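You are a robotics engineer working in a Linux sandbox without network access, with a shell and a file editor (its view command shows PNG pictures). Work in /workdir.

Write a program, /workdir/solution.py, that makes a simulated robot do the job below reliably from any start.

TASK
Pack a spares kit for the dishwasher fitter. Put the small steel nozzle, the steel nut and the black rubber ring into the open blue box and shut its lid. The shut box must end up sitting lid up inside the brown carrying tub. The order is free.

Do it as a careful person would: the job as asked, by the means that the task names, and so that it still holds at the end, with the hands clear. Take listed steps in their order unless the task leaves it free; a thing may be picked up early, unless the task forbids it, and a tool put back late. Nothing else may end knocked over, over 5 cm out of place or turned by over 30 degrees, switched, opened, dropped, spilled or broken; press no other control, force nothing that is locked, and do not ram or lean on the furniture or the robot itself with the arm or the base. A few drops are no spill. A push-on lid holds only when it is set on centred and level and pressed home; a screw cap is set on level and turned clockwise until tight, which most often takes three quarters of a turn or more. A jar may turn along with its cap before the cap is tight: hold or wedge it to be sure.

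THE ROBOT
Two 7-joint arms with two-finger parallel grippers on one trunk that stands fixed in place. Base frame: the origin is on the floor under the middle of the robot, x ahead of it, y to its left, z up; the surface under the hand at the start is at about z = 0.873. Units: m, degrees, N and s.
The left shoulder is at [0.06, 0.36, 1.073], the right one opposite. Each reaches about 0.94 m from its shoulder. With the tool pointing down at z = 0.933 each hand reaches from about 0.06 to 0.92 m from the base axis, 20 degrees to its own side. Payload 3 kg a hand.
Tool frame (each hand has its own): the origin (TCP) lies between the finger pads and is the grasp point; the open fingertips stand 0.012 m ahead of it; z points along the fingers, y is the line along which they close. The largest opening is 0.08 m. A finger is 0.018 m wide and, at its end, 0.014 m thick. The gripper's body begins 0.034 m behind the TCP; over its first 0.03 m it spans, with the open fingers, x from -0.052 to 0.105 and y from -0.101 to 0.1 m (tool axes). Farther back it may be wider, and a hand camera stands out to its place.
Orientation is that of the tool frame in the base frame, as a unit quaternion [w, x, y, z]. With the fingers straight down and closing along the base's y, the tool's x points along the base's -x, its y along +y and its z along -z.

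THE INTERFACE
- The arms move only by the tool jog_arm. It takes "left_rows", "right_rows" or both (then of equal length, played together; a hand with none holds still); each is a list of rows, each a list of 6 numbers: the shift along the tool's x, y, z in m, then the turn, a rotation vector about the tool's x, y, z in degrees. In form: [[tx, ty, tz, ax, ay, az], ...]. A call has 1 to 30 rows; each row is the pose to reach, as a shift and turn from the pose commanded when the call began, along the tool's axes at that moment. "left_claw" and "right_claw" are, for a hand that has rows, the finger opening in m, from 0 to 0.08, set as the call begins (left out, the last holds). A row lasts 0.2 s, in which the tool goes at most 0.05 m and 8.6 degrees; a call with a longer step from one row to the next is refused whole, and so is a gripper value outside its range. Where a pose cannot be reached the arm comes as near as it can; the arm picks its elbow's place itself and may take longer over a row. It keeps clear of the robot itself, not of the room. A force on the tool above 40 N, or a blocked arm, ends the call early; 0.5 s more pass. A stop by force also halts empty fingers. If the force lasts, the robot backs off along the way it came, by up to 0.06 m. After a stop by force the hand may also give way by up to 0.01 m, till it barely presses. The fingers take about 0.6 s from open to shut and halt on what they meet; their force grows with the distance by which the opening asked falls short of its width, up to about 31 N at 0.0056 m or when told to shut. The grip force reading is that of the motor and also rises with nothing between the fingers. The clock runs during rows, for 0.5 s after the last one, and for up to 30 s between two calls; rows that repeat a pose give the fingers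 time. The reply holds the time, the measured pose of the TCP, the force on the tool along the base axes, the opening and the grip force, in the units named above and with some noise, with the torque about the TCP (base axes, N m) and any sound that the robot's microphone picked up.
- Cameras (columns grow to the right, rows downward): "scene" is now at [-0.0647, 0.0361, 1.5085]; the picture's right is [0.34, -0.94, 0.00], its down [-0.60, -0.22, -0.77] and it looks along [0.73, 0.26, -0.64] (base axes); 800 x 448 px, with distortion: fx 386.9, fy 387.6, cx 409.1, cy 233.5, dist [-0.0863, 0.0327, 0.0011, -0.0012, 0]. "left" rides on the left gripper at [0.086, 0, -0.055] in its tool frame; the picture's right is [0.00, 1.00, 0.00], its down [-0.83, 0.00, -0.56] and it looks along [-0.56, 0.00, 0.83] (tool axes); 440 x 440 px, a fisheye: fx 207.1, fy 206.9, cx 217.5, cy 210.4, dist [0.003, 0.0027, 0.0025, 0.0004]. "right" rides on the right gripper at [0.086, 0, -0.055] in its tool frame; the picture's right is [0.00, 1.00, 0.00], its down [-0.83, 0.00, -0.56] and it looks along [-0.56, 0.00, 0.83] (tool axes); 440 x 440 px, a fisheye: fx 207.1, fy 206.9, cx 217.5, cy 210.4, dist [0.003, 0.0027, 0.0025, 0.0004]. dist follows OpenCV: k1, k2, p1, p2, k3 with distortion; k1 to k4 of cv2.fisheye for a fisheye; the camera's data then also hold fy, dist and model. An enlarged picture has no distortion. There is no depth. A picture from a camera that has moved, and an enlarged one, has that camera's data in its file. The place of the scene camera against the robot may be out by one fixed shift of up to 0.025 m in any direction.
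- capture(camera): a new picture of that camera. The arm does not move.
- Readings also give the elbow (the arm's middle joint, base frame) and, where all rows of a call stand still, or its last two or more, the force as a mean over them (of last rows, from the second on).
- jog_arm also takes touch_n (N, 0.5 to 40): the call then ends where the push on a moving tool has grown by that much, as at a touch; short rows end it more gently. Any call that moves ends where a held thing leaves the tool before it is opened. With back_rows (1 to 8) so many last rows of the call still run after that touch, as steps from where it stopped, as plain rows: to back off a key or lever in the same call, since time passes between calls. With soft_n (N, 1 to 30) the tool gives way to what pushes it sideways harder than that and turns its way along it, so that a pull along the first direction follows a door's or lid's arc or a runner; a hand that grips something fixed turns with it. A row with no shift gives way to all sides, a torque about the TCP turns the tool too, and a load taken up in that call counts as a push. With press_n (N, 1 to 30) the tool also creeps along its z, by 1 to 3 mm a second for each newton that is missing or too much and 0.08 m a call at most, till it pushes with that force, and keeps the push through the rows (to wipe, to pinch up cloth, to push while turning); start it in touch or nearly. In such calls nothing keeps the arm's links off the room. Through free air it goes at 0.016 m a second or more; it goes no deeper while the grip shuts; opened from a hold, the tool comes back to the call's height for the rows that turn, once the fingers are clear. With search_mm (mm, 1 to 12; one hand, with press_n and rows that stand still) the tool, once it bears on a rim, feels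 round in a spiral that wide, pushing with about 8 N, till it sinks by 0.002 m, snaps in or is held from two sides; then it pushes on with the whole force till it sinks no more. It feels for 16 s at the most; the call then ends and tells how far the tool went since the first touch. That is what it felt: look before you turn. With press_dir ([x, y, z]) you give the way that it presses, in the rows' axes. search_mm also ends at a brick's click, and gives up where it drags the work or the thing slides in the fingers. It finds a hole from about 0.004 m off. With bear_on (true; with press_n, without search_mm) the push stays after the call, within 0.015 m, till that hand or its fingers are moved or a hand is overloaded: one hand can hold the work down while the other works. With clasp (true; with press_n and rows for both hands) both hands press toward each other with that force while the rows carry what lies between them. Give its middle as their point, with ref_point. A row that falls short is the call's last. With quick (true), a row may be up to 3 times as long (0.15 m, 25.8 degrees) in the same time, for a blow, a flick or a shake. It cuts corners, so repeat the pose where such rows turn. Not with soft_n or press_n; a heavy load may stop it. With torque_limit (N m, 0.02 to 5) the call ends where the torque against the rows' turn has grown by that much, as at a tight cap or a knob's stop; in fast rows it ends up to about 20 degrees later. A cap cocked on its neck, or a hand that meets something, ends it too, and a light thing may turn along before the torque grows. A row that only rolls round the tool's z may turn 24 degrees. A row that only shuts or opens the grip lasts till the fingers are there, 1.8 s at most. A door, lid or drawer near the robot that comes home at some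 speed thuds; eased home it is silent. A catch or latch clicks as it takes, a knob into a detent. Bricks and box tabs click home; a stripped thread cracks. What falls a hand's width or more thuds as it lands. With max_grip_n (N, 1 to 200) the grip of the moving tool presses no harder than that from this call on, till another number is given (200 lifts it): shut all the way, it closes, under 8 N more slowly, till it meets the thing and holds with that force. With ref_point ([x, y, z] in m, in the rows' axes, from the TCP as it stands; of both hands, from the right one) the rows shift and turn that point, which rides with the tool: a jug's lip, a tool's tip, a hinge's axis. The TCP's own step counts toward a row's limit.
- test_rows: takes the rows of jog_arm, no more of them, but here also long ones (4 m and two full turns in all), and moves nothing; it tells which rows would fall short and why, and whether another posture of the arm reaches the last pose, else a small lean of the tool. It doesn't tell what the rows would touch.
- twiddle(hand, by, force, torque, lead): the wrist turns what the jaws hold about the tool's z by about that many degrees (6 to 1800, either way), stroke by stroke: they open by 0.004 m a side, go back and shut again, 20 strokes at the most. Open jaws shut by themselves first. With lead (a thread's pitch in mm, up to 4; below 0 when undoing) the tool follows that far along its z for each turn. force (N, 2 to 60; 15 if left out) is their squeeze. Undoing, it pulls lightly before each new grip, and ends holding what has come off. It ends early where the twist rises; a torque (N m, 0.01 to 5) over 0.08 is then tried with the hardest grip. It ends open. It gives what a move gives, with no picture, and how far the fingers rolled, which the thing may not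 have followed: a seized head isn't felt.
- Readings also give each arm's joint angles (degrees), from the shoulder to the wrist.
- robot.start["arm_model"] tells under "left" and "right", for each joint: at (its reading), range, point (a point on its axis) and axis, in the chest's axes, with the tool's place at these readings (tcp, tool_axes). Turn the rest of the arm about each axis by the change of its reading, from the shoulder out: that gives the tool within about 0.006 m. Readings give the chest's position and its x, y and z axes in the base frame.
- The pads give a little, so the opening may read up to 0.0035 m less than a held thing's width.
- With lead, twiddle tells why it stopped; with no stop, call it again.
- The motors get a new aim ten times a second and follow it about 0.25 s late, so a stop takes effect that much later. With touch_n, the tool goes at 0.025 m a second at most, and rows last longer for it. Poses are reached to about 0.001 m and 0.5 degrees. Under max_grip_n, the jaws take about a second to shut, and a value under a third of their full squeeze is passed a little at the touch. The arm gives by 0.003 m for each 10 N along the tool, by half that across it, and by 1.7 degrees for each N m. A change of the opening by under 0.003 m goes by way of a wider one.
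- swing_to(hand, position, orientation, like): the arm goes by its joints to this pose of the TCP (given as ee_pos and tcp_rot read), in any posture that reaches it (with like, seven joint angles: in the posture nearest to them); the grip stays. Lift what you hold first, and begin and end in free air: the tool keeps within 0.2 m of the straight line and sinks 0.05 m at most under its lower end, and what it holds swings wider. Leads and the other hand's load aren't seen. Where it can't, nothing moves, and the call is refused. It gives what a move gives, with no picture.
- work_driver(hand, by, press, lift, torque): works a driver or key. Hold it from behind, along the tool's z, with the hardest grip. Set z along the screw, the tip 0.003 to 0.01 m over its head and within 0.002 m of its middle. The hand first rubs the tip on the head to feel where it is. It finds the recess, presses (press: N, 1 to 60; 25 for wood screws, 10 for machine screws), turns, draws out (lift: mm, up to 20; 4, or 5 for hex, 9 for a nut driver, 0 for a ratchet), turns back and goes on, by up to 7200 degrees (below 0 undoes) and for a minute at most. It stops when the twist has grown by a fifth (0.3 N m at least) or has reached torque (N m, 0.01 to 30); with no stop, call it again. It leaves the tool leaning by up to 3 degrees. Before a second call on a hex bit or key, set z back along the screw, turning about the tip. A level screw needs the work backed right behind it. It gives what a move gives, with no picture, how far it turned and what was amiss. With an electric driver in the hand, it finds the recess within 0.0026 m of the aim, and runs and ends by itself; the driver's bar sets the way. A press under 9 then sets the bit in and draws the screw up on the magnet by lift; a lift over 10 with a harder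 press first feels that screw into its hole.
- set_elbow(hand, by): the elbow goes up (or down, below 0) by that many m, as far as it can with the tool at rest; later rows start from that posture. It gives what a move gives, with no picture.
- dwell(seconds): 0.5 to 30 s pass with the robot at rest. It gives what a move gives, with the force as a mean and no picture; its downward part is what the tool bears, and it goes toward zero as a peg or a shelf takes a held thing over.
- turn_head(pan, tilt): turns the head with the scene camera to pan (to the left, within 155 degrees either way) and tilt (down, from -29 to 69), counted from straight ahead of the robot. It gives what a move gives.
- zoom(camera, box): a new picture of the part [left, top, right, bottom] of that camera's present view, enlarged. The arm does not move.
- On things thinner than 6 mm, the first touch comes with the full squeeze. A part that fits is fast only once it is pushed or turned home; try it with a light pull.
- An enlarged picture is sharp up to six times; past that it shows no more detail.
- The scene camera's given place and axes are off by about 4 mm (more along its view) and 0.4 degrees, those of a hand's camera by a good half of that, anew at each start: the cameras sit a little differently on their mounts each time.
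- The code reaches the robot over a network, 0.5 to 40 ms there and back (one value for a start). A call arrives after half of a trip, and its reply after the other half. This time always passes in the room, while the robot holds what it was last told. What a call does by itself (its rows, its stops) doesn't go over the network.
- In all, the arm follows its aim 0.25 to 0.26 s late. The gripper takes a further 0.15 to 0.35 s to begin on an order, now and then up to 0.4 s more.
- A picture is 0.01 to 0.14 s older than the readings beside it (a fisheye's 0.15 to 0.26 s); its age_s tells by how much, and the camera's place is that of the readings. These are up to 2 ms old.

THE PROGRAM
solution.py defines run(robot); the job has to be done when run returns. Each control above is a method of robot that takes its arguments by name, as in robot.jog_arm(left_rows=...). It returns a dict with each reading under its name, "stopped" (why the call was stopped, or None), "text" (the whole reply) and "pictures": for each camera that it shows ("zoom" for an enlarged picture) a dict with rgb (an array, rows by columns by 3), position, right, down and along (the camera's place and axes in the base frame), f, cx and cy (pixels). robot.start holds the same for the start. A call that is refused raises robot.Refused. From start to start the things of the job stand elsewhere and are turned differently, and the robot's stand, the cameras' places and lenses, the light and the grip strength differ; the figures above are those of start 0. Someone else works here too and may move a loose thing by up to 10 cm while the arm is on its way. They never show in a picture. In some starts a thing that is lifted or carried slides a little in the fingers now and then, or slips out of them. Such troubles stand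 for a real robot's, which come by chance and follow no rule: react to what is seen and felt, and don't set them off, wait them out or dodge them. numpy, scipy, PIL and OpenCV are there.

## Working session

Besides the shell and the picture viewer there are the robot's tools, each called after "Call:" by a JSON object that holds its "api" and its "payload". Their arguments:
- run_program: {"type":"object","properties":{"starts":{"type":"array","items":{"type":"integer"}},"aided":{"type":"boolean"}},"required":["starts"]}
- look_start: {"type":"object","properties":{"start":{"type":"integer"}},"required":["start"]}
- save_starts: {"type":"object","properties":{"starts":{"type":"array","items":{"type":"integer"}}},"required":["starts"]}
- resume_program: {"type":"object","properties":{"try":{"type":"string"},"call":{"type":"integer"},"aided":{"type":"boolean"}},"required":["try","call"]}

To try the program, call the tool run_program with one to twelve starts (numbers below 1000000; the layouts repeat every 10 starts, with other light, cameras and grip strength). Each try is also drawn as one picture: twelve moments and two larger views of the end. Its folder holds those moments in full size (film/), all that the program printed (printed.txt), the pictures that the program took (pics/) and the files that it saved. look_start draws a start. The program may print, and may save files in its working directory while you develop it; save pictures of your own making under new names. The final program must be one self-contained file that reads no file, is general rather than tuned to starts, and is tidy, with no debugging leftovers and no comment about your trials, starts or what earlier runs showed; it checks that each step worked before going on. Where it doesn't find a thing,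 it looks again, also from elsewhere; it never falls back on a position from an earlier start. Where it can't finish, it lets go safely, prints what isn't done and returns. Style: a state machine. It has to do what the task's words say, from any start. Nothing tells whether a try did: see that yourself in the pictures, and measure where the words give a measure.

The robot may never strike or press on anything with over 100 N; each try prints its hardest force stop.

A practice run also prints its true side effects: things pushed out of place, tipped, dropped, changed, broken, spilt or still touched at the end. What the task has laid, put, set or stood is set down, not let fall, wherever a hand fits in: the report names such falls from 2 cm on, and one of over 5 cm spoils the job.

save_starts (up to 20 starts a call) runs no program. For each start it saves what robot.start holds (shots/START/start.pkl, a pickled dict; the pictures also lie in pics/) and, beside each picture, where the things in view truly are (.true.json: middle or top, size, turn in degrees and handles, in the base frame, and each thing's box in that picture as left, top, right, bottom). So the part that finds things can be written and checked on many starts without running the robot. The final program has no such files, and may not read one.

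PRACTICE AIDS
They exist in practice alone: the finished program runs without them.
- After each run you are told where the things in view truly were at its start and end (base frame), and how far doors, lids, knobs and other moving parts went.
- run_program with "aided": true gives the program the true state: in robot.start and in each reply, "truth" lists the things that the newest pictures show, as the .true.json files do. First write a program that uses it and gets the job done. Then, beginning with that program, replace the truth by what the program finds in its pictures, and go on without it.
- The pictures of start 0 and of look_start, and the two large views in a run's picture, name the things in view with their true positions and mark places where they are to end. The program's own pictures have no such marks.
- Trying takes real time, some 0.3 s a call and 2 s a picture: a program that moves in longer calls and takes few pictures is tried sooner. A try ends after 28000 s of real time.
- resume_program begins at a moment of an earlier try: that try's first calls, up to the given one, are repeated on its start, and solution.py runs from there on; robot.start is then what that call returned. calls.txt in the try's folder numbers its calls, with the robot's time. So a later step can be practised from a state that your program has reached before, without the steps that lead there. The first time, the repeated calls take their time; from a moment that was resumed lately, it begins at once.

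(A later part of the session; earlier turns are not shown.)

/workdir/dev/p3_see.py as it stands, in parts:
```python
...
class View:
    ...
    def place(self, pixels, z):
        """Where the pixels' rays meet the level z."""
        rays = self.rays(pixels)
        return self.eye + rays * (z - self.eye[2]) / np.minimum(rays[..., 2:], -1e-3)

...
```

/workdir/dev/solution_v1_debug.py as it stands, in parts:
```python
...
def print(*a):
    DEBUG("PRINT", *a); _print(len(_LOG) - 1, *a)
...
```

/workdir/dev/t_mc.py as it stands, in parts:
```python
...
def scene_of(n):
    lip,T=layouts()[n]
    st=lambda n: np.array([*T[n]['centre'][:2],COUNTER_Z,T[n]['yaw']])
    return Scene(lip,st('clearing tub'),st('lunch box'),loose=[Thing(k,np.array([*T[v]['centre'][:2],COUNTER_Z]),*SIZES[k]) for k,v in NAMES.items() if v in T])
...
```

```bash
cd /workdir; cat dev/p3_see.py
```

```text
# ---------------------------------------------------------------------------------------------
# Seeing
# ---------------------------------------------------------------------------------------------

FIELD_OF_VIEW = np.radians(57)  # from a hand camera's axis
BODY_EDGE = np.radians(66)  # from the fingers' direction; beyond it the gripper's body is in the way
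WORST_MISFIT = 0.17
GRAIN, PATCH_MARGIN = 0.0008, 0.035
LEAST_LUMP = 0.22

# The circles that an upright thing shows: radius, height, and a weight that is above zero where
# the circle is darker inside than outside.
CIRCLES = {
    "ring": [(0.0135, 0.002, -1), (0.024, 0.002, 1)],
    "nut": [(0.015, 0.007, -2), (0.008, 0.015, -1), (0.019, 0.006, 0.5)],
    "nozzle": [(0.002, 0.024, 1), (0.007, 0.0225, -1), (0.0105, 0.0055, -1), (0.014, 0.005, 0.5)],
    "foot": [(0.022, 0.004, 1), (0.016, 0.018, 1), (0.0085, 0.019, -1), (0.0045, 0.042, -0.5)]}


def ramp(values, low, high):
    return np.clip((values - low) / (high - low), 0, 1)


class View:
    """A picture of a hand camera, with the colours taken against the gripper's white body."""

    def __init__(self, picture, pose, opening, white=None):
        self.picture, self.eye = picture, np.array(picture["position"])
        self.axes = np.array([picture["right"], picture["down"], picture["along"]]).T
        self.lens = picture["dist"] if picture.get("model") == "fisheye" else None
        self.focal = np.array([picture["f"], picture.get("fy", picture["f"])])
        self.centre = np.array([picture["cx"], picture["cy"]]) - 0.5
        rgb = picture["rgb"].astype(np.float32)
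        self.shape = rgb.shape[:2]
        rays = self.rays(np.moveaxis(np.indices(self.shape)[::-1], 0, -1))
        x, _, z = np.moveaxis(rays @ tool_axes(pose), -1, 0)
        lean, off_axis = np.arctan2(-x, z), np.arccos(np.clip(rays @ self.axes[:, 2], -1, 1))
        if white is None:
            white = np.median(rgb[(lean > BODY_EDGE + 0.2) & (off_axis < FIELD_OF_VIEW)], axis=0)
        self.white = white
        self.usable = (off_axis < FIELD_OF_VIEW) & (lean < BODY_EDGE)
        for side in (1, -1):
            finger = np.array(list(product((-0.011, 0.011), (-0.002, 0.017), (0.013, -0.01)))
                              + list(product((-0.013, 0.013), (0.004, 0.03), (-0.02, -0.036))))
            finger = (finger + [0, opening / 2, 0]) * [1, side, 1]
            self.usable &= self.silhouette([pose[:3] + finger @ tool_axes(pose).T]) == 0
        self.grey = (rgb / white).mean(axis=2).astype(np.float32)
        red, green, blue = np.moveaxis(np.log(cv2.GaussianBlur(rgb, (0, 0), 0.8) / white + 0.02), -1, 0)
        self.blue = (ramp(blue - red, 0.15, 0.45) * self.usable).astype(np.float32)
        self.brown = (ramp(red - green, 0.13, 0.21) * self.usable).astype(np.float32)

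    def bent(self, angle):
        """How the fisheye stretches an angle from its axis."""
        return 1 + sum(k * np.minimum(angle, 1.2) ** (2 * n + 2) for n, k in enumerate(self.lens))

    def pixels(self, points):
        local = (points - self.eye) @ self.axes
        flat, depth = local[..., :2], local[..., 2:]
        if self.lens is None:
            return self.centre + self.focal * flat / np.maximum(depth, 1e-3)
        angle = np.arctan2(np.linalg.norm(flat, axis=-1, keepdims=True), depth)
        return self.centre + self.focal * unit(flat) * angle * self.bent(angle)

    def rays(self, pixels):
        flat = (pixels - self.centre) / self.focal
        radius = np.linalg.norm(flat, axis=-1, keepdims=True)
        angle = np.arctan(radius) if self.lens is None else radius / self.bent(radius)
        return np.concatenate([unit(flat) * np.sin(angle), np.cos(angle)], axis=-1) @ self.axes.T

    def place(self, pixels, z):
        """Where the pixels' rays meet the level z."""
        rays = self.rays(pixels)
        return self.eye + rays * (z - self.eye[2]) / np.minimum(rays[..., 2:], -1e-3)

    def silhouette(self, solids, onto=None):
        """A mask of the pixels that convex solids cover, each given by points of its hull."""
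        mask = np.zeros(self.shape, np.uint8) if onto is None else onto
        for points in solids:
            rays = unit(points - self.eye)
            middle = unit(rays.mean(axis=0))
            across = unit(np.cross(middle, self.axes[:, 0]))
            flat = rays @ np.array([across, np.cross(middle, across)]).T / (1 + rays @ middle)[:, None]
            flat /= np.maximum(1 - dot(flat, flat), 0.01)
            hull = points[cv2.convexHull(flat.astype(np.float32), returnPoints=False)[:, 0]]
            edge = np.linspace(hull, np.roll(hull, -1, axis=0), 6, endpoint=False, axis=1)
            corners = np.clip(self.pixels(edge.reshape(-1, 3)), -2000, 2000)
            cv2.fillPoly(mask, [np.round(16 * corners).astype(np.int32)], 1, shift=4)
        return mask


def misfit(evidence, solids, mirrored):
    """The pixels that the solids get wrong, as a share of those that they should cover. The
    steel counter mirrors what stands on it, so the colour may also show in the mirror image."""
    mirror = [points * [1, 1, -1] + 2 * COUNTER_Z * UP for points in solids] if mirrored else []
    wrong = total = 0.0
    for view, coloured, plain, amount in evidence:
        mask = view.silhouette(solids)
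        wrong += cv2.mean(plain, mask)[0] * cv2.countNonZero(mask)
        view.silhouette(mirror, onto=mask)
        wrong += amount - cv2.mean(coloured, mask)[0] * cv2.countNonZero(mask)
        total += amount
    return wrong / (total + 1)


def descend(cost, guess, steps, tries):
    """The least cost near the guess, and where it is."""
    guess, steps = np.array(guess, float), np.array(steps, float)
    found = optimize.minimize(lambda x: cost(guess + x * steps), 0 * guess, method="Nelder-Mead",
                              options={"initial_simplex": np.eye(len(guess) + 1, len(guess), -1),
                                       "maxfev": tries, "xatol": 0.01, "fatol": 1e-4})
    return found.fun, guess + found.x * steps


def fit_stance(evidence, shape, guesses, mirrored):
    """The least misfit of a shape near any of the guessed stances, and its stance there."""
    def stance(free):
        return np.insert(free, 2, guesses[0][2])

    def cost(free):
        return misfit(evidence, [to_world(stance(free), solid) for solid in shape], mirrored)

    rough = [descend(cost, np.delete(guess, 2), [0.04, 0.04, 15], 50) for guess in guesses]
    least, best = descend(cost, min(rough, key=lambda fit: fit[0])[1], [0.008, 0.008, 3], 100)
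    return least, stance(best)


def middle_of(views, colours, z):
    """Roughly where the coloured thing is, or None if the pictures hardly show the colour."""
    places = np.vstack([view.place(np.argwhere(colour > 0.9)[:, ::-1], z)
                        for view, colour in zip(views, colours)])
    return np.median(places, axis=0) if len(places) > 500 else None


def find_tub(views, guess=None):
    """The tub's stance, near the guess or anywhere; None if the pictures don't show it."""
    middle = middle_of(views, [view.brown for view in views], COUNTER_Z + TUB_HEIGHT / 2)
    if middle is None:
        return None
    evidence = [(view, view.brown, (view.usable - view.brown) * (1 - view.blue), view.brown.sum())
                for view in views]
    foot = outline(TUB_RIM, TUB_FLANGE + TUB_TAPER * TUB_HEIGHT, 0, 0.03)
    shape = [np.vstack([foot, outline(TUB_RIM, 0, TUB_HEIGHT, 0.02)])]
    anywhere = [[*middle[:2], COUNTER_Z, yaw] for yaw in range(0, 180, 45)]
    cost, stance = fit_stance(evidence, shape, anywhere if guess is None else [guess], True)
    DEBUG("tub", cost, stance)
    return stance if cost < WORST_MISFIT else None


def find_box(views, tub, guess=None, lids=(LID_OPEN, 0.0)):
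    """The box's stance, near the guess or anywhere, and which of these angles its lid has;
    None if the pictures don't show it."""
    middle = middle_of(views, [view.blue for view in views], COUNTER_Z + BOX_HEIGHT)
    if middle is None:
        return None
    in_tub = inside_tub(tub, middle if guess is None else guess)
    mouth = [to_world(tub, outline(TUB_RIM, TUB_FLANGE, TUB_HEIGHT, 0.02))]
    evidence = []
    for view in views:
        hidden = view.brown * (1 - view.silhouette(mouth)) if in_tub else view.brown
        evidence.append((view, view.blue, (view.usable - view.blue) * (1 - hidden), view.blue.sum()))
    anywhere = [[*middle[:2], COUNTER_Z + TUB_FLOOR * in_tub, yaw] for yaw in range(0, 360, 45)]
    guesses = anywhere if guess is None else [guess]
    fits = [(*fit_stance(evidence, box_points(lid, 0.012), guesses, not in_tub), lid) for lid in lids]
    DEBUG("box", *[x for f in fits for x in f])
    cost, stance, lid = min(fits, key=lambda fit: fit[0])
    return (stance, lid) if cost < WORST_MISFIT else None


def find_lip(views):
    """The x of the inner edge of the counter's front lip. It is found together with the lip's
    bright front edge and the dark line of the rail at the back."""
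    xs = np.arange(0.2, 1.1, 0.002)
    slopes = []
    for view in views:
        grid = np.meshgrid(xs, view.eye[1] + np.arange(-0.15, 0.15, 0.004),
                           [COUNTER_Z + LIP_HEIGHT], indexing="ij")
        pixels = view.pixels(np.concatenate(grid, axis=-1)).astype(np.float32)
        grey = cv2.remap(view.grey, pixels, None, cv2.INTER_LINEAR)
        bare = cv2.remap(view.usable - view.blue - view.brown, pixels, None, cv2.INTER_LINEAR) > 0.5
        slopes.append(np.ma.array(np.gradient(np.log(grey + 0.03), axis=0), mask=~bare))
    slope = np.clip(np.ma.median(np.ma.hstack(slopes), axis=1).filled(0), -0.2, 0.2)
    edges = {-LIP_WIDTH: 1, 0: -1, LIP_TO_RAIL - 0.008: -1, LIP_TO_RAIL + 0.008: 1}
    return xs[np.argmax(sum(sign * np.interp(xs + at, xs, slope) for at, sign in edges.items()))]


def blurred(image, spread):
    return cv2.GaussianBlur(image, (0, 0), spread / GRAIN)


class Patch:
    """A level square round a point, as a view shows it, redrawn as if seen from straight above."""

    def __init__(self, view, middle, half):
        steps = np.arange(-half - PATCH_MARGIN, half + PATCH_MARGIN, GRAIN)
        offsets = np.concatenate(np.meshgrid(steps, steps, [0.0], indexing="ij"), axis=-1)
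        self.points = middle + offsets
        self.eye = (view.eye - self.points[0, 0]) / GRAIN
        self.pixels = view.pixels(self.points).astype(np.float32)
        self.usable = ((np.abs(offsets).max(axis=2) < half + 0.01)
                       & (self.redrawn(view.usable.astype(np.float32)) > 0.5))
        grey = self.redrawn(cv2.GaussianBlur(view.grey, (0, 0), 0.9), cv2.BORDER_REPLICATE)
        self.light = np.log(grey + 0.03)
        self.coloured = self.redrawn(view.blue + view.brown)
        slopes = np.array(np.gradient(blurred(self.light, 0.00056)))
        self.edges = slopes / (np.hypot(*slopes) + 0.024)

    def redrawn(self, image, border=cv2.BORDER_CONSTANT):
        return cv2.remap(image, self.pixels, None, cv2.INTER_LINEAR, borderMode=border)

    def swell(self, height):
        """How much larger a thing at this height looks than one on the level."""
        return self.eye[2] / (self.eye[2] - height / GRAIN)

    def at_height(self, image, height):
        """The image redrawn so that what is at this height lies over its own place."""
        swell = self.swell(height)
        warp = np.column_stack([swell * np.eye(2), (1 - swell) * self.eye[1::-1]])
        return cv2.warpAffine(image, warp, image.shape, flags=cv2.INTER_LINEAR | cv2.WARP_INVERSE_MAP)

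    def circle(self, radius, height):
        """For each place, how well the edges follow a circle over it: 1 if it is darker inside all
        round, -1 if it is brighter."""
        radius = radius * self.swell(height) / GRAIN
        offsets = np.indices((2 * int(radius) + 7,) * 2) - int(radius) - 3
        distance = np.hypot(*offsets) + 1e-9
        band = np.exp(-0.65 * (distance - radius) ** 2)
        return self.at_height(sum(cv2.filter2D(edges, -1, band / band.sum() * offset / distance)
                                  for edges, offset in zip(self.edges, offsets)), height)

    def lumps(self):
        """For each place, how much brighter it is than the darkest bit of its surroundings on
        every side, unless it is blue or brown: bare steel shows so, however it lies."""
        light, reach = blurred(self.light, 0.0015), int(0.02 / GRAIN)
        sides = []
        for angle in np.radians(range(0, 360, 30)):
            ends = reach + np.outer((0.01, 0.019), (np.cos(angle), np.sin(angle))) / GRAIN
            spoke = np.zeros((2 * reach + 1,) * 2, np.uint8)
            sides.append(cv2.erode(light, cv2.line(spoke, *np.round(ends).astype(int).tolist(), 1)))
        return (blurred(self.light, 0.005) - np.max(sides, axis=0)) * (1 - blurred(self.coloured, 0.003))

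    def middle_of_lump(self, place):
        for _ in range(4):
            distance = np.linalg.norm(self.points - place, axis=2)
            outside = np.median(self.light[(0.016 < distance) & (distance < 0.02)])
            weights = ramp(self.light - outside, 0.05, 0.22) * (distance < 0.016) + 1e-3 * (distance < 0.002)
            place = np.tensordot(weights, self.points, 2) / weights.sum()
        return place

    def peaks(self, scores, least):
        """The scores and places of the best spots."""
        found = (scores == ndimage.maximum_filter(scores, 25)) & (scores > least) & self.usable
        return zip(scores[found], self.points[found])


def sight_upright(view, scene, middle, half, least):
    """All that looks like an upright small thing in a square, as pairs of score and thing."""
    patch = Patch(view, middle, half)
    sightings = []
    for kind, circles in CIRCLES.items():
        scores = sum(weight * patch.circle(radius, height) for radius, height, weight in circles)
        for score, place in patch.peaks(scores / np.abs(circles)[:, 2].sum(), least):
            place = view.place(view.pixels(place), scene.level(place))
            sightings.append((score, Thing(kind, place, *SIZES[kind])))
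    return sightings


def sight_fallen(view, scene, middle, half):
    """All that may be a fallen nut or nozzle in a square, with scores below any upright thing's."""
    patch = Patch(view, middle, half)
    sightings = []
    for score, place in patch.peaks(patch.lumps(), LEAST_LUMP):
        lift = FALLEN_SIZE[1] / 2
        place = view.place(view.pixels(patch.middle_of_lump(place)), scene.level(place) + lift) - lift * UP
        sightings += [(min(score / 2, 0.4), Thing(kind, place, *FALLEN_SIZE, upright=False))
                      for kind in ("nut", "nozzle")]
    return sightings


def likeliest(sightings):
    """The best sighting of each kind, where no better one takes up its place."""
    things = []
    for score, thing in sorted(sightings, key=lambda sighting: -sighting[0]):
        if all(thing.kind != other.kind and np.linalg.norm(thing.place - other.place)
               > 0.7 * (thing.radius + other.radius) for other in things):
            things.append(thing)
    return things
```

```bash
cd /workdir; sed -n 1,290p dev/p4_job.py
```

```text
# ---------------------------------------------------------------------------------------------
# Moving the arms
# ---------------------------------------------------------------------------------------------

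ROWS_PER_CALL = 30
FULL_GRIP, RIB_GRIP, RING_GRIP = 200, 10, 1  # N; a harder squeeze folds the rubber ring


class Setback(Exception):
    """A step of the job didn't work."""


class Slip(Setback):
    """The held thing seems to have left the fingers."""


class Arms:
    """The two arms and their cameras, driven by poses in the base frame."""

    def __init__(self, robot):
        self.robot = robot
        self.readings = dict(robot.start)
        self.clicked = False

    def call(self, control, **arguments):
        try:
            reply = getattr(self.robot, control)(**arguments)
        except self.robot.Refused as refusal:
            raise Setback(f"{control} was refused: {refusal}") from refusal
        self.readings.update(reply)
        self.clicked |= "click" in str(reply.get("heard"))
        return reply

    def pose(self, hand):
        axes = Rotation.from_quat(np.roll(self.readings[hand + "_tcp_rot"], -1)).as_matrix()
        pose = np.r_[self.readings[hand + "_ee_pos"],
                     Rotation.from_matrix(axes @ FINGERS_DOWN).as_euler("ZXY", degrees=True)]
        wound = bearing(hand, pose) + SIDE[hand] * self.readings[hand + "_joint angles"][-1]
        pose[3] = wound + wrap(pose[3] - wound)
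        return pose

    def opening(self, hand):
        return self.readings[hand + "_grip_width"]

    def play(self, hand, steps, opening=None, **options):
        """Moves through the poses, one a row. Tells whether a touch that was asked for ended it."""
        if opening is not None:
            options[hand + "_claw"] = float(opening)
        for first in range(0, len(steps), ROWS_PER_CALL):
            poses, now = np.array(steps[first:first + ROWS_PER_CALL]), self.pose(hand)
            axes = tool_axes(now)
            turns = Rotation.from_matrix(axes.T @ tool_axes(poses)).as_rotvec(degrees=True)
            rows = np.hstack([(poses[:, :3] - now[:3]) @ axes, turns]).tolist()
            stopped = self.call("jog_arm", **{hand + "_rows": rows}, **options)["stopped"]
            if stopped and "as much as was asked" in stopped:
                return True
            if stopped:
                raise (Slip if "left the tool" in stopped else Setback)(stopped)
        return False

    def follow(self, hand, way, opening=None):
        """Moves along the way, more slowly where it is low, and with a pause at each corner."""
        way = [self.pose(hand), *way]
        steps = []
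        for a, b in zip(way, way[1:]):
            if not np.allclose(a, b, atol=1e-4):
                steps += [*in_steps([a, b], 0.04 if min(a[2], b[2]) >= FREE_Z else 0.025, 7.0), b]
        self.play(hand, steps + [way[-1]], opening)
        if np.linalg.norm(self.pose(hand)[:3] - way[-1][:3]) > 0.015:
            raise Setback(f"the {hand} hand fell short of its goal")

    def feel(self, hand, goal, step=0.005, force=4.0):
        """Moves slowly toward the goal. Tells whether it touched something on the way."""
        return self.play(hand, [*in_steps([self.pose(hand), goal], step, 3.0), goal], touch_n=force)

    def ease_off(self, hand):
        """Lifts the fingertips off what they bear on, so that the jaws can move freely."""
        self.play(hand, [raised(self.pose(hand), 0.001)])

    def set_jaws(self, hand, opening, force=FULL_GRIP):
        """Opens or shuts the jaws. Rubber that gives way between them is taken for a slip, so
        the order is then given again."""
        for _ in range(3):
            with suppress(Slip):
                self.play(hand, [self.pose(hand)] * 5, opening, max_grip_n=force)
                return

    def look(self, hand):
        picture = self.call("capture", camera=hand)["pictures"][hand]
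        return View(picture, self.pose(hand), self.opening(hand))

    def look_closer(self, hand, view, middle, half):
        """An enlarged view of a level square that the hand's present view shows."""
        reach = half + PATCH_MARGIN
        pixels = view.pixels(middle + np.array(list(product((-reach, 0, reach), (-reach, 0, reach), [0]))))
        size = min(np.ptp(pixels, axis=0).max(), min(view.shape) - 1)
        corner = np.clip((pixels.min(axis=0) + pixels.max(axis=0) - size) / 2, 0, min(view.shape) - size)
        box = [int(edge) for edge in (*corner, *(corner + size))]
        picture = self.call("zoom", camera=hand, box=box)["pictures"]["zoom"]
        return View(picture, self.pose(hand), self.opening(hand), view.white)


# ---------------------------------------------------------------------------------------------
# The job
# ---------------------------------------------------------------------------------------------

MOST_SETBACKS, MOST_STEPS, MOST_VIEWPOINTS = 12, 200, 12
TILE_HALF = 0.09
OVERVIEWS = [[("left", 0.56, 0.36), ("left", 0.6, 0.08), ("right", 0.48, -0.16), ("right", 0.6, -0.42)],
             [("right", 0.68, -0.2), ("right", 0.46, -0.52), ("left", 0.46, 0.15), ("left", 0.68, 0.3)]]
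SCORE_FROM_AFAR, SCORE_FROM_NEAR = 0.45, 0.36
HELD_WIDTHS = {"box": (0.0015, 0.012), "ring": (0.006, 0.06), "nut": (0.006, 0.037),
               "nozzle": (0.006, 0.037)}


def shift_between(stance, other):
    """How far the ends of a box in one stance lie from those in the other."""
    ends = np.array([[BOX_RIM[0], 0, 0], [-BOX_RIM[0], 0, 0]])
    return np.linalg.norm(to_world(stance, ends) - to_world(other, ends), axis=1).max()


class Job:
    """The state machine. Each state is a method that returns the next state, or None at the end."""

    def __init__(self, robot):
        self.arms = Arms(robot)
        self.scene = None
        self.hand = "left"  # the one in use; the other waits aside
        self.move = None
        self.holding = False
        self.set_down = set()  # the parts that were set down in the box, as against fallen into it
        self.unseen = set()  # those of them that the last look into the box didn't show
        self.misses = []  # places where a part was thought to be and wasn't
        self.lid_pushed = False  # as against fallen shut
        self.latched = False
        self.setbacks = 0

    def run(self):
        state = self.survey
        for _ in range(MOST_STEPS):
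            try:
                DEBUG("STATE", state.__name__)
                state = state()
            except Setback as setback:
                print(f"{state.__name__}: {setback}")
                self.setbacks += 1
                state = self.recover if self.setbacks <= MOST_SETBACKS else None
            if state is None:
                break
        self.stand_clear()
        self.report()

    # The states

    def survey(self):
        """Finds the counter's edges, the tub, the box and the small things, all anew."""
        views = []
        for viewpoints in OVERVIEWS:
            for hand, x, y in viewpoints:
                self.go(hand, np.array([x, y, 1.24, 0, 0, 0]))
                views.append(self.arms.look(hand))
            tub = find_tub(views)
            found = None if tub is None else find_box(views, tub)
            if found:
                break
        else:
            print("The tub and the box, standing on its base, were not both found.")
            return None
        scene = Scene(find_lip(views), tub, *found)
        earlier = self.scene or scene
        if scene.lid:
            self.lid_pushed = self.latched = False
        elif abs(wrap(scene.box[3] - earlier.box[3])) > 90:
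            scene = scene.with_box_reversed()
        self.scene = scene
        self.search([scene.box[:3]] + [thing.place for thing in earlier.loose])
        return self.choose

    def choose(self):
        """Decides what is to be done next."""
        scene = self.scene
        placed, complete = scene.in_tub(scene.box), self.set_down == set(PARTS)
        if not scene.lid:
            if placed and complete and (self.lid_pushed or not plan_lid_lift(scene)):
                return None if self.latched else self.press_lid
            return self.lift_lid
        for part in scene.parts:
            if scene.in_box(part.place):
                self.move = plan_packing(scene, part)
                if self.move:
                    return self.reach
                self.set_down.add(part.kind)
                self.scene = scene.with_packed(part)
                return self.choose
        if placed and not scene.parts:
            return self.push_lid if complete else None
        self.move = plan_next_move(scene)
        if not self.move:
            raise Setback("no free way was found for the next move")
        return self.reach

    def reach(self):
        """Brings the open hand over the thing and makes sure of where it is."""
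        move, part = self.move, self.move.load.part
        DEBUG("move", move.hand, part.kind if part else "box", move.take, move.leave, part and part.upright)
        empty = Load(part_opening(part) if part else WALL_OPENING)
        self.go(move.hand, backed_off(move.take, STANDOFF), empty)
        if part:
            seen = self.find_again(part)
            self.scene = self.scene.with_loose(seen)
            take = move.take + np.r_[seen.place - part.place, 0, 0, 0]
            self.move = replace(move, take=take, load=replace(move.load, part=seen))
            rest = self.scene.without(part.kind)
        else:
            take = self.realigned(move.take)
            self.move, rest = replace(move, take=take), self.scene
        DEBUG("shift", take - move.take, clearance(rest, move.hand, take[None], empty))
        if clearance(rest, move.hand, take[None], empty)[0] < -0.004:
            return self.choose
        return self.grip

    def grip(self):
        """Goes down by touch, shuts the jaws and lifts the thing."""
        hand, take, part = self.move.hand, self.move.take, self.move.load.part
        self.arms.follow(hand, [backed_off(take, STANDOFF)])
        if self.arms.feel(hand, backed_off(take, 0.004)):
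            raise Setback("the fingers met something on their way down")
        if not part:
            self.arms.feel(hand, take, 0.001)
        elif self.arms.feel(hand, raised(take, -0.005), 0.0007, 2.5) and part.kind != "ring":
            self.arms.ease_off(hand)
        self.squeeze()
        if not self.holds():
            self.misses.append(take[:3])
            self.release()
            raise Setback("what is between the jaws is not as wide as it should be")
        self.holding = True
        if part:
            self.set_down.discard(part.kind)
            self.scene = self.scene.without(part.kind)
        self.arms.follow(hand, [backed_off(take, STANDOFF)])
        return self.carry

    def carry(self):
        """Takes the thing to just over its new place; for a part, makes sure of the box there."""
        move = self.move
        if not self.holds():
            raise Setback("the thing didn't come up with the hand")
        self.go(move.hand, backed_off(move.leave, STANDOFF), move.load)
        if move.load.part:
            self.move = replace(move, leave=self.realigned(move.leave))
        if not self.holds():
            raise Setback("the thing was lost on the way")
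        return self.put_down

    def put_down(self):
        """Lowers the thing until it stands, and lets go."""
        hand, leave, load = self.move.hand, self.move.leave, self.move.load
        self.arms.follow(hand, [backed_off(leave, STANDOFF)])
        if not self.lower(leave):
            raise Setback("nothing was felt where the thing was to stand")
        if self.arms.pose(hand)[2] > leave[2] + 0.016:
            raise Setback("the thing met something above its place")
        if load.part:
            self.set_down.add(load.part.kind)
            self.scene = self.scene.with_packed(replace(load.part, place=leave[:3]))
        else:
            self.scene = replace(self.scene, box=stance_under(leave, load.box_grip))
        self.release()
        if not load.part and self.scene.lacks(set(PARTS) - self.set_down):
            return self.survey
        return self.inspect

    def inspect(self):
        """Looks from above whether the box, its lid, what is in it and the tub are as they should be."""
        scene = self.scene
        floor = to_world(scene.box, list(product(np.linspace(-0.07, 0.07, 5), (-0.035, 0, 0.035), [0.015])))
        viewpoint = plan_viewpoint(replace(scene, lid=LID_OPEN), floor, 1.0, self.hand)
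        if not viewpoint:
            raise Setback("the box can't be looked into")
        self.go(*viewpoint[:2])
        view = self.arms.look(self.hand)
        self.check_box(view, 0.04)
        tub = find_tub([view], scene.tub) if scene.in_tub(scene.box) else None
        if tub is not None and shift_between(tub, scene.tub) > 0.03:
            raise Setback("the tub has been moved")
        if scene.lid and self.set_down:
            sightings = self.sight(view, self.scene.box[:3] + BOX_FLOOR * UP)
```

```bash
cd /workdir; sed -n 290,570p dev/p4_job.py; cat dev/dbg.py dev/t_mc.py dev/x3.py dev/f_a.py dev/summ.py
```

```text
            sightings = self.sight(view, self.scene.box[:3] + BOX_FLOOR * UP)
            self.scene = replace(self.scene, packed=[])
            for thing in likeliest([(score, thing) for score, thing in sightings
                                    if thing.kind in self.set_down and self.scene.in_box(thing.place)]):
                self.scene = self.scene.with_packed(thing)
            unseen_before, self.unseen = self.unseen, self.scene.lacks(self.set_down)
            if self.unseen - unseen_before:
                raise Setback("a part that was set down is not to be seen in the box")
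        return self.choose

    def push_lid(self):
        """Pushes the lid over from behind."""
        plan = plan_lid_push(self.scene)
        if not plan:
            raise Setback("no free way to the back of the lid was found")
        hand, way = plan
        self.go(hand, backed_off(way[0], STANDOFF), Load(0))
        if self.arms.feel(hand, way[0]):
            raise Setback("the fingers met something on their way behind the lid")
        self.lid_pushed, self.arms.clicked = True, False
        self.arms.play(hand, in_steps([self.arms.pose(hand), *way[1:]], 0.01, 3))
        self.arms.follow(hand, [backed_off(way[-1], STANDOFF)])
        self.scene = replace(self.scene, lid=0.0)
        return self.inspect

    def press_lid(self):
        """Presses the lid home over its catch; harder if no click was heard or it stands high."""
        plan = plan_lid_press(self.scene)
        if not plan:
            raise Setback("no free way to the lid was found")
        hand, pose = plan
        self.go(hand, backed_off(pose, STANDOFF), Load(0))
        for force in (8, 16, 24):
            self.arms.feel(hand, backed_off(pose, 0.008))
            touched = self.arms.feel(hand, raised(pose, -0.012), 0.001, force)
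            self.latched = touched and abs(self.arms.pose(hand)[2] - pose[2] + 0.0015) < 0.003
            DEBUG("press", force, touched, self.arms.pose(hand)[2] - pose[2], self.arms.clicked)
            self.arms.follow(hand, [backed_off(pose, 0.02)])
            if self.latched and self.arms.clicked:
                break
        self.arms.follow(hand, [backed_off(pose, STANDOFF)])
        if not self.latched:
            self.lid_pushed = False
            raise Setback("the lid is not all the way down")
        return self.inspect

    def lift_lid(self):
        """Opens a lid that has fallen shut before its time. The fingers feel for the lid's front,
        which also squares the box up to them."""
        plan = plan_lid_lift(self.scene)
        if not plan:
            raise Setback("no free way to open the lid was found")
        hand, way = plan
        self.go(hand, backed_off(way[0], STANDOFF), Load(WIDEST_OPENING))
        way = self.realigned(way)
        if self.arms.feel(hand, way[0]):
            raise Setback("the fingers met something on their way to the lid's rib")
        self.arms.feel(hand, way[1] + 0.4 * (way[1] - way[0]), 0.002)
        shift = (self.arms.pose(hand) - way[1]) * [1, 1, 0, 0, 0, 0]
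        self.scene = replace(self.scene, box=self.scene.box + shift[:4])
        self.arms.set_jaws(hand, 0, RIB_GRIP)
        if abs(self.arms.opening(hand) - RIB_LENGTH) > 0.004:
            self.arms.set_jaws(hand, WIDEST_OPENING)
            self.arms.feel(hand, way[0])
            self.scene = self.scene.with_box_reversed()
            raise Setback("the lid's rib is not on this side of the box")
        try:
            self.arms.play(hand, in_steps(way[1:] + shift, 0.008, 3))
        finally:
            self.arms.set_jaws(hand, WIDEST_OPENING)
        self.arms.follow(hand, [backed_off(self.arms.pose(hand), STANDOFF)])
        self.scene = replace(self.scene, lid=LID_OPEN)
        return self.survey if self.scene.lacks(set(PARTS) - self.set_down) else self.inspect

    def recover(self):
        """After a setback: sets down what the hand still holds, draws back and starts over."""
        self.put_back()
        self.withdraw()
        return self.survey

    # Looking

    def search(self, likely):
        """Looks over the counter, the box and the tub until all the small things are found or
        nothing is left to see. It begins round the likely places."""
        bare = self.scene
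        wanted = set(SIZES) if bare.lid else set(SIZES) - self.set_down
        spots = np.array(list(product(bare.lip_x + np.arange(0.02, LIP_TO_RAIL, 0.02),
                                      np.arange(-0.74, 0.7, 0.02), [COUNTER_Z + 0.015])))
        weights = sum(1 / (0.06 + np.sum((spots - place) ** 2, axis=1)) for place in likely)
        weights[bare.in_tub(spots)] /= 1 if bare.in_tub(bare.box) else 5
        sightings = []
        for _ in range(MOST_VIEWPOINTS):
            viewpoint = plan_viewpoint(bare, spots, weights, self.hand)
            if not viewpoint:
                return
            hand, pose, shown = viewpoint
            self.go(hand, pose)
            view = self.arms.look(hand)
            seen = np.zeros(len(spots), bool)
            for middle, inside in plan_tiles(spots[shown], weights[shown], TILE_HALF):
                sightings += self.sight(view, np.r_[middle[:2], COUNTER_Z])
                self.scene = bare
                for thing in likeliest([each for each in sightings if each[1].kind in wanted]):
                    packed = thing.kind in self.set_down and bare.in_box(thing.place)
                    self.scene = self.scene.with_packed(thing) if packed else self.scene.with_loose(thing)
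                if not self.scene.lacks(wanted) and not any(map(self.is_doubtful, self.scene.parts)):
                    return
                seen[np.flatnonzero(shown)[inside]] = True
            spots, weights = spots[~seen], weights[~seen]

    def sight(self, view, middle):
        """What an enlarged part of the view shows, as pairs of score and thing. Each miss at a
        place halves the scores there, and the third rules it out."""
        closer = self.arms.look_closer(self.hand, view, middle, TILE_HALF)
        sightings = (sight_upright(closer, self.scene, middle, TILE_HALF, SCORE_FROM_AFAR)
                     + sight_fallen(closer, self.scene, middle, TILE_HALF))
        DEBUG("tile", middle, *[x for s, t in sightings for x in (t.kind + "~" * (not t.upright), s, t.place[:2])])
        return [(score / 2 ** self.misses_at(thing), thing) for score, thing in sightings
                if 0 < thing.place[0] - self.scene.lip_x < LIP_TO_RAIL and self.misses_at(thing) < 3]

    def misses_at(self, thing):
        return sum(np.linalg.norm((thing.place - place)[:2]) < 0.012 for place in self.misses)

    def is_doubtful(self, part):
        """Whether it is worth looking on for something more like the part."""
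        return self.misses_at(part) > 0 or not (part.upright or self.setbacks)

    def find_again(self, part):
        """The part as it is seen from just above it. From there the counter mirrors the white
        hand, which hides a fallen part; one that only shows from afar is taken as it showed."""
        if not part.upright:
            return part
        closer = self.arms.look_closer(self.hand, self.arms.look(self.hand), part.place, 0.02)
        sightings = sight_upright(closer, self.scene, part.place, 0.02, SCORE_FROM_NEAR)
        DEBUG("near", *[x for s, t in sightings for x in (t.kind, s, t.place[:2])])
        for thing in likeliest(sightings):
            if thing.kind == part.kind:
                return thing
        if self.misses_at(part):
            return part
        self.misses.append(part.place)
        raise Setback(f"the {part.kind} is no longer where it was seen")

    def check_box(self, view, leeway):
        """Makes sure that the box and its lid are about as they should be, and notes just where."""
        scene = self.scene
        found = find_box([view], scene.tub, scene.box, [scene.lid])
        if not found or shift_between(found[0], scene.box) > leeway:
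            raise Setback("the box or its lid is not where it should be")
        self.scene = replace(scene, box=found[0])

    def realigned(self, poses):
        """Poses that were planned against the box, corrected by a look at it from the hand."""
        local = pose_against(self.scene.box, poses)
        self.check_box(self.arms.look(self.hand), 0.015)
        return pose_at(self.scene.box, local)

    # Handling

    def go(self, hand, goal, load=None):
        """Brings a hand to the goal on a free way, once the other one is out of the way."""
        other = "left" if hand == "right" else "right"
        if np.linalg.norm(self.arms.pose(other)[:3] - REST[other][:3]) > 0.03:
            self.travel(other, REST[other])
        self.hand = hand
        self.travel(hand, goal, load)

    def travel(self, hand, goal, load=None):
        """Brings a hand to the goal. It comes down by touch, in case something has been moved."""
        start = self.arms.pose(hand)
        opening = None if self.holding or not load else load.opening
        load = load or Load(self.arms.opening(hand))
        way = route(self.scene, hand, start, goal, load)
        if way is None:
            legs = [route(self.scene, hand, *leg, load) for leg in ((start, REST[hand]), (REST[hand], goal))]
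            if self.holding or not all(legs):
                raise Setback(f"no free way was found for the {hand} hand")
            way = legs[0] + legs[1]
        descent = goal[2] < min(way[-2][2], FREE_Z)
        self.arms.follow(hand, way[1:-1] if descent else way[1:], opening)
        if descent and self.arms.feel(hand, goal):
            raise Setback("something is in the way down")

    def squeeze(self):
        self.arms.set_jaws(self.hand, 0, RING_GRIP if self.move.load.kind == "ring" else FULL_GRIP)

    def holds(self):
        """Whether what is between the jaws is about as wide as the thing that is being moved."""
        least, most = HELD_WIDTHS[self.move.load.kind]
        return least < self.arms.opening(self.hand) < most

    def lower(self, pose):
        """Lowers the held thing by touch to about the pose. Tells whether it came to bear."""
        return (self.arms.feel(self.hand, backed_off(pose, 0.008), 0.004)
                or self.arms.feel(self.hand, backed_off(pose, -0.008), 0.001))

    def release(self):
        """Opens the jaws and draws the hand back."""
        load = self.move.load
        opening = min(max(load.opening + (0.006 if load.part else 0), self.arms.opening(self.hand) + 0.006),
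                      WIDEST_OPENING)
        self.arms.ease_off(self.hand)
        self.arms.set_jaws(self.hand, opening)
        if self.arms.opening(self.hand) < opening - 0.004:
            self.arms.set_jaws(self.hand, opening)
        self.holding = False
        self.arms.follow(self.hand, [backed_off(self.arms.pose(self.hand), STANDOFF)])

    def put_back(self):
        """Sets a held thing down where it was taken, or failing that right under the hand."""
        if not self.still_holding():
            return
        place = self.move.take
        try:
            self.arms.feel(self.hand, backed_off(self.arms.pose(self.hand), STANDOFF / 2))
            self.travel(self.hand, backed_off(place, STANDOFF), self.move.load)
        except Setback:
            if not self.still_holding():
                return
            place = raised(self.arms.pose(self.hand), place[2] - self.arms.pose(self.hand)[2])
        self.lower(place)
        self.note_load_below()
        self.release()

    def still_holding(self):
        """Squeezes again to tell whether the thing is still in the hand."""
        if self.holding:
            self.squeeze()
            self.holding = self.arms.opening(self.hand) > HELD_WIDTHS[self.move.load.kind][0]
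            if not self.holding:
                self.note_load_below()
        return self.holding

    def note_load_below(self):
        """Notes that the thing that the hand held is now somewhere under it."""
        pose, load = self.arms.pose(self.hand), self.move.load
        if load.part:
            place = np.r_[pose[:2], self.scene.level(pose[:3])]
            self.scene = self.scene.with_loose(replace(load.part, place=place))
        else:
            x, y, _, yaw = stance_under(pose, load.box_grip)
            self.scene = replace(self.scene, box=np.array([x, y, COUNTER_Z, yaw]))

    def withdraw(self):
        """Takes the empty hand up and aside, by touch if the model shows no free way."""
        hand, pose = self.hand, self.arms.pose(self.hand)
        if pose[2] < FREE_Z:
            self.arms.feel(hand, backed_off(pose, STANDOFF))
            try:
                self.travel(hand, REST[hand])
            except Setback:
                pose = self.arms.pose(hand)
                self.arms.feel(hand, raised(pose, FREE_Z + 0.01 - pose[2]), force=10)
        self.arms.set_jaws(hand, WALL_OPENING)

    def stand_clear(self):
        for step in (self.put_back, self.withdraw, lambda: self.go(self.hand, REST[self.hand])):
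            try:
                step()
            except Setback as setback:
                print(f"standing clear: {setback}")

    def report(self):
        inside = self.set_down - {part.kind for part in self.scene.parts} if self.scene else set()
        undone = [f"the {kind} is not in the box" for kind in PARTS if kind not in inside]
        if self.scene is None or not self.scene.in_tub(self.scene.box):
            undone.append("the box is not in the tub")
        if not self.latched:
            undone.append("the lid is not pressed shut")
        for kind in self.unseen & inside:
            print(f"The {kind} was set down in the box, but couldn't be made out there afterwards.")
        print("Not done: " + "; ".join(undone) + "." if undone else "The kit is packed, shut and in the tub.")


def run(robot):
    Job(robot).run()


import pickle, time
_OUT = open("trace.txt", "w")
def _fmt(x):
    if isinstance(x, np.ndarray): return "[" + " ".join(f"{v:.3f}" if abs(v) < 2 else f"{v:.1f}" for v in x.ravel()) + "]"
    if isinstance(x, (float, np.floating)): return f"{x:.3f}"
    return str(x)
def DEBUG(*a):
    _OUT.write(" ".join(_fmt(x) for x in a) + "\n"); _OUT.flush()
_LOG = []
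_call = Arms.call
def _logged(self, control, **k):
    r = _call(self, control, **k)
    _LOG.append((control, k, r))
    if control == "jog_arm":
        h = "left" if "left_rows" in k else "right"
        ex = {a: str(b)[:120] for a, b in r.items() if a not in self.robot.start and "mean" not in a and "allow" not in a and "stop" not in a}
        DEBUG("  ", len(_LOG) - 1, r["t"], h[0], self.pose(h), "F", r[h + "_contact_force"], "w", r[h + "_grip_width"], r[h + "_finger_force"], (r["stopped"] or "")[:100], ex or "")
    else: DEBUG("  ", len(_LOG) - 1, control, k.get("box", ""))
    return r
Arms.call = _logged
_print = print
def print(*a):
    DEBUG("PRINT", *a); _print(len(_LOG) - 1, *a)
_run = run
def run(robot):
    _LOG.append(("start", {}, robot.start)); t = time.process_time()
    try: _run(robot)
    finally:
        pickle.dump(_LOG, open("log.pkl", "wb"))
        _print("cpu", round(time.process_time() - t), "pics", sum(l[0] in ("zoom", "capture") for l in _LOG))
import sys,time,pickle,os
os.environ['OMP_NUM_THREADS']='1'; os.environ['OPENBLAS_NUM_THREADS']='1'
exec(open('/workdir/dev/p1_model.py').read()); exec(open('/workdir/dev/p2_plan.py').read())
def DEBUG(*a): pass
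NAMES = {'nut': 'wash arm nut', 'nozzle': 'rinse nozzle', 'ring': 'drain seal','foot':'levelling foot'}
def layouts():
    if os.path.exists('/tmp/layouts.pkl'): return pickle.load(open('/tmp/layouts.pkl','rb'))
    from t_see0 import shots,view_of,find_lip
    out=[]
    for n in range(10):
        L=pickle.load(open(f'/workdir/runs/017_start2{n}/log.pkl','rb')); T={}
        for l in L:
            for t in l[2].get('truth',[]): T.setdefault(t['name'],t)
        run=('018' if n<2 else '019')+f'_start3{n}'
        out.append((find_lip([view_of(x) for x in shots(run)[:4]]),T))
    pickle.dump(out,open('/tmp/layouts.pkl','wb')); return out
def scene_of(n):
    lip,T=layouts()[n]
    st=lambda n: np.array([*T[n]['centre'][:2],COUNTER_Z,T[n]['yaw']])
    return Scene(lip,st('clearing tub'),st('lunch box'),loose=[Thing(k,np.array([*T[v]['centre'][:2],COUNTER_Z]),*SIZES[k]) for k,v in NAMES.items() if v in T])
def perturb(sc,what,rng,gap=0.012,far=0.1):
    for _ in range(300):
        a=rng.uniform(0,2*np.pi); d=rng.uniform(0.4*far,far)*np.array([np.cos(a),np.sin(a),0])
        if what=='box':
            new=replace(sc,box=sc.box+np.r_[d,rng.uniform(-30,30)])
            if box_clearance(new,new.box[None])[0]+0.01>gap and not new.in_tub(new.box): return new
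        else:
            t=[t for t in sc.loose if t.kind==what][0]; t=replace(t,place=t.place+d); rest=sc.without(what)
            p=t.place+0.01*UP
            if min(rest.distance(p),box_distance(to_local(sc.box,p),105))>t.radius+gap and not sc.in_tub(p) and not sc.in_box(p): return sc.with_loose(t)
    return sc
def simulate(sc,rng,what=None,when=0,**k):
    log=[]
    for step in range(12):
        if sc.in_tub(sc.box) and not sc.parts:
            ok=bool(plan_lid_push(sc) and plan_lid_press(sc)); return ok,log+([] if ok else ['LID']),sc
        m=plan_next_move(sc)
        if not m: return False,log+['STUCK'],sc
        kind=m.load.kind
        if what and step>=when and not sc.in_tub(sc.box) and (what=='box' or kind!='box'):
            sc=perturb(sc,'box' if what=='box' else kind,rng,**k); log.append('*'+('box' if what=='box' else kind)); what=None; continue
        if m.load.part: sc=sc.with_packed(replace(m.load.part,place=m.leave[:3]+np.r_[rng.normal(0,0.003,2),0]))
        else: sc=replace(sc,box=stance_under(m.leave,m.load.box_grip)+np.r_[rng.normal(0,0.003,2),0,rng.normal(0,0.7)])
        log.append(m.hand[0]+'.'+kind+('T' if sc.in_tub(sc.box) else ''))
    return False,log+['LOOP'],sc
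def dump(sc): return dict(lip_x=sc.lip_x,tub=sc.tub,box=sc.box,lid=sc.lid,loose=[vars(t) for t in sc.loose],packed=[vars(t) for t in sc.packed])
def undump(d): return Scene(**{**d,'loose':[Thing(**t) for t in d['loose']],'packed':[Thing(**t) for t in d['packed']]})
def one(i):
    rng=np.random.default_rng(i); t=time.time()
    what=(None,'box','part','box')[(i//10)%4] if i<40 else ('box','part','box')[(i//10)%3]
    ok,log,sc=simulate(scene_of(i%10),rng,what,0 if (i//10)%2 else rng.integers(0,4))
    print(i,'ok  ' if ok else 'FAIL',' '.join(log),f'{time.time()-t:.0f}s',flush=True)
    if not ok: pickle.dump(dump(sc),open(f'/tmp/stuck_{i}.pkl','wb'))
    return ok
if __name__=='__main__':
    layouts()
    from multiprocessing import Pool
    with Pool(2) as p: r=p.map(one,eval(sys.argv[1]),1)
    print(sum(r),'of',len(r))
# fault injection: let go of the held thing part-way through a carry
_travel = Job.travel
_F = {}
def _faulty(self, hand, goal, load=None):
    if self.holding and _F.get(load.kind):
        frac, tilt = _F[load.kind].pop(0)
        if frac is not None:
            a = self.arms
            way = in_steps(route(self.scene, hand, a.pose(hand), goal, load), 0.025, 7)
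            n = max(1, int(frac * len(way)))
            a.play(hand, list(way[:n]))
            if tilt:
                p = a.pose(hand) + [0, 0, 0, 0, 0, tilt]
                if clearance(self.scene, hand, p[None], load)[0] > 0: a.follow(hand, [p])
            a.set_jaws(hand, 0.06); a.call('dwell', seconds=1)
            _print('INJECT', load.kind, a.pose(hand).round(2))
            raise Slip('injected')
    return _travel(self, hand, goal, load)
Job.travel = _faulty
_run0 = _run
def _run(robot):
    rng = np.random.default_rng(int(robot.start['left_ee_pos'][0] * 1e4) + SEED)
    _F.update(FAULTS(rng))
    _run0(robot)
SEED = 0
def FAULTS(rng): return {'nozzle': [(rng.uniform(0, 1), 20)], 'box': [(rng.uniform(0.0, 0.3), 0)]}
import sys,re,glob,numpy as np
for d in sorted(sum((glob.glob(f'/workdir/runs/{a}*') for a in sys.argv[1:]),[])):
    out=[]; L=open(d+'/trace.txt').read().split('\n'); st=''
    for l in L:
        if l.startswith('STATE'): st=l[6:]
        if l.startswith('move'):
            w=l.split(); nums=[np.array(x.split(),float) for x in re.findall(r'\[([^\]]*)\]',l)]; lv=nums[1]
            out.append(f'| {w[1][0]}.{w[2]}'+(f'^{nums[0][5]:.0f}' if nums[0][5] else ''))
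        if l.startswith('shift'):
            n=np.array(re.findall(r'\[([^\]]*)\]',l)[0].split(),float); s=np.hypot(*n[:2])*1000
            if s>5: out.append(f's{s:.0f}')
        if st=='put_down' and 'as much as' in l:
            z=float(re.findall(r'\[([^\]]*)\]',l)[0].split()[2]); e=(z-lv[2])*1000
            if abs(e)>2.5: out.append(f'z{e:+.0f}')
        if l.startswith('PRINT') and 'kit is packed' not in l: out.append('!'+l[6:].replace('stopped in row','row').replace('; the commanded pose is now the measured one','')[:60])
        if l.startswith('STATE open_lid'): out.append('| OPEN')
    print(d.split('/')[-1],' '.join(out))
```

View /workdir/start0/pics/000_scene.png

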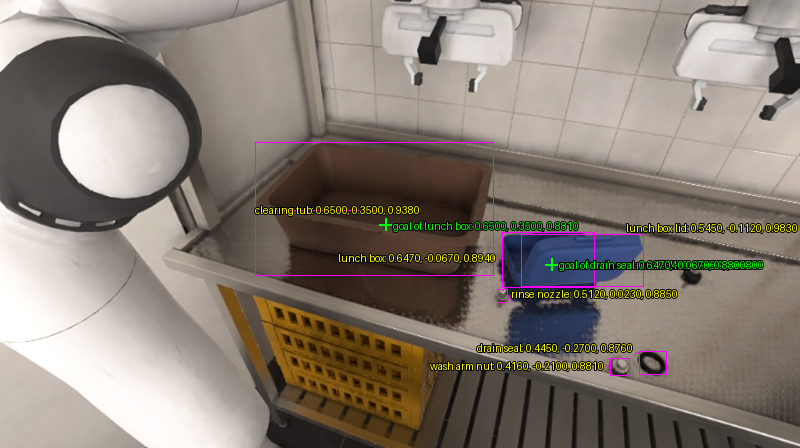

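```bash
cd /workdir; ls runs; ls runs/024_start20; python dev/summ.py 024; nproc; ls /tmp/layouts.pkl /tmp/stuck* 2>/dev/null; cd dev; python -c "
from t_mc import *
np.set_printoptions(precision=3,suppress=True,linewidth=200)
for n in range(10):
    s=scene_of(n); print(n,round(s.lip_x,3),s.tub,s.box,[(t.kind,t.place[:2]) for t in s.loose])
"
```

```text
002_start1
003_start2
004_start2
005_start2
006_start9
007_start9
008_start9
009_start9
010_start0
010_start1
010_start2
011_start1
012_start1
013_start1
014_start1
015_start1
016_start1
017_start20
017_start21
017_start22
017_start23
017_start24
017_start25
017_start26
017_start27
017_start28
017_start29
018_start30
018_start31
019_start32
019_start33
019_start34
019_start35
019_start36
019_start37
019_start38
019_start39
020_start34
021_start34
022_start34
023_start21
023_start22
023_start23
023_start27
024_start20
024_start22
024_start24
calls.txt
film
film.png
log.pkl
pics
printed.txt
solution.py
trace.txt
024_start20 | l.box !reach: the box or its lid is not where it should be | r.ring^12 z+5 !choose: no free way was found for the next move !choose: no free way was found for the next move !choose: no free way was found for the next move !choose: no free way was found for the next move !choose: no free way was found for the next move !choose: no free way was found for the next move !choose: no free way was found for the next move !choose: no free way was found for the next move !choose: no free way was found for the next move !choose: no free way was found for the next move !choose: no free way was found for the next move !choose: no free way was found for the next move !Not done: the nut is not in the box; the nozzle is not in th
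024_start22 | r.ring | r.nut | l.nozzle !carry: injected | l.nozzle | l.box !carry: injected | l.box s9 z+4 !inspect: the box or its lid is not where it should be
024_start24 | l.box^-12 s7 !carry: injected | r.box^24 !carry: the right hand fell short of its goal | r.box^24 !carry: the right hand fell short of its goal | r.box^24 !carry: the right hand fell short of its goal | r.box^24 !carry: the right hand fell short of its goal | l.box s5 | r.ring | r.nut | r.nozzle^-12 !carry: injected !choose: no free way was found for the next move !choose: no free way was found for the next move !choose: no free way was found for the next move !choose: no free way was found for the next move !choose: no free way was found for the next move !choose: no free way was found for the next move !choose: no free way was found for the next move !Not done: the nozzle is not in the box; the lid is not press
2
/tmp/layouts.pkl
0 0.394 [  0.65    0.35    0.873 -86.   ] [  0.647  -0.067   0.873 114.   ] [('nut', array([ 0.416, -0.21 ])), ('nozzle', array([0.512, 0.023])), ('ring', array([ 0.445, -0.27 ])), ('foot', array([ 0.724, -0.39 ]))]
1 0.394 [  0.634   0.369   0.873 179.   ] [ 0.744 -0.11   0.873 53.   ] [('nut', array([ 0.556, -0.351])), ('nozzle', array([ 0.554, -0.099])), ('ring', array([ 0.748, -0.417])), ('foot', array([ 0.82, -0.43]))]
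2 0.44 [  0.666   0.424   0.873 -74.   ] [  0.718  -0.005   0.873 -68.   ] [('nut', array([ 0.538, -0.097])), ('nozzle', array([0.47, 0.05])), ('ring', array([ 0.632, -0.299])), ('foot', array([ 0.774, -0.227]))]
3 0.342 [   0.555    0.333    0.873 -107.   ] [ 0.685 -0.115  0.873 44.   ] [('nut', array([ 0.453, -0.111])), ('nozzle', array([ 0.388, -0.007])), ('ring', array([ 0.586, -0.39 ])), ('foot', array([ 0.674, -0.444]))]
4 0.392 [  0.547   0.247   0.873 -87.   ] [ 0.572 -0.234  0.873 89.   ] [('nut', array([ 0.494, -0.395])), ('nozzle', array([ 0.547, -0.06 ])), ('ring', array([ 0.517, -0.46 ])), ('foot', array([ 0.724, -0.461]))]
5 0.394 [   0.585    0.318    0.873 -105.   ] [  0.764  -0.236   0.873 103.   ] [('nut', array([ 0.487, -0.205])), ('nozzle', array([ 0.53 , -0.303])), ('ring', array([ 0.591, -0.456])), ('foot', array([ 0.724, -0.511]))]
6 0.388 [ 0.655  0.159  0.873 86.   ] [ 0.685 -0.26   0.873 84.   ] [('nut', array([ 0.441, -0.189])), ('nozzle', array([ 0.574, -0.425])), ('ring', array([ 0.807, -0.416])), ('foot', array([ 0.724, -0.618]))]
7 0.39 [ 0.624  0.155  0.873 -8.   ] [  0.761  -0.211   0.873 177.   ] [('nut', array([ 0.414, -0.145])), ('nozzle', array([ 0.558, -0.194])), ('ring', array([ 0.57 , -0.423])), ('foot', array([ 0.724, -0.556]))]
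8 0.394 [  0.69    0.2     0.873 -98.   ] [ 0.632 -0.222  0.873 78.   ] [('nut', array([ 0.626, -0.466])), ('nozzle', array([ 0.439, -0.297])), ('ring', array([ 0.792, -0.39 ])), ('foot', array([ 0.724, -0.607]))]
9 0.338 [  0.537   0.293   0.873 -89.   ] [   0.668   -0.237    0.873 -145.   ] [('nut', array([ 0.474, -0.185])), ('nozzle', array([ 0.468, -0.004])), ('ring', array([ 0.543, -0.45 ])), ('foot', array([ 0.674, -0.471]))]
```

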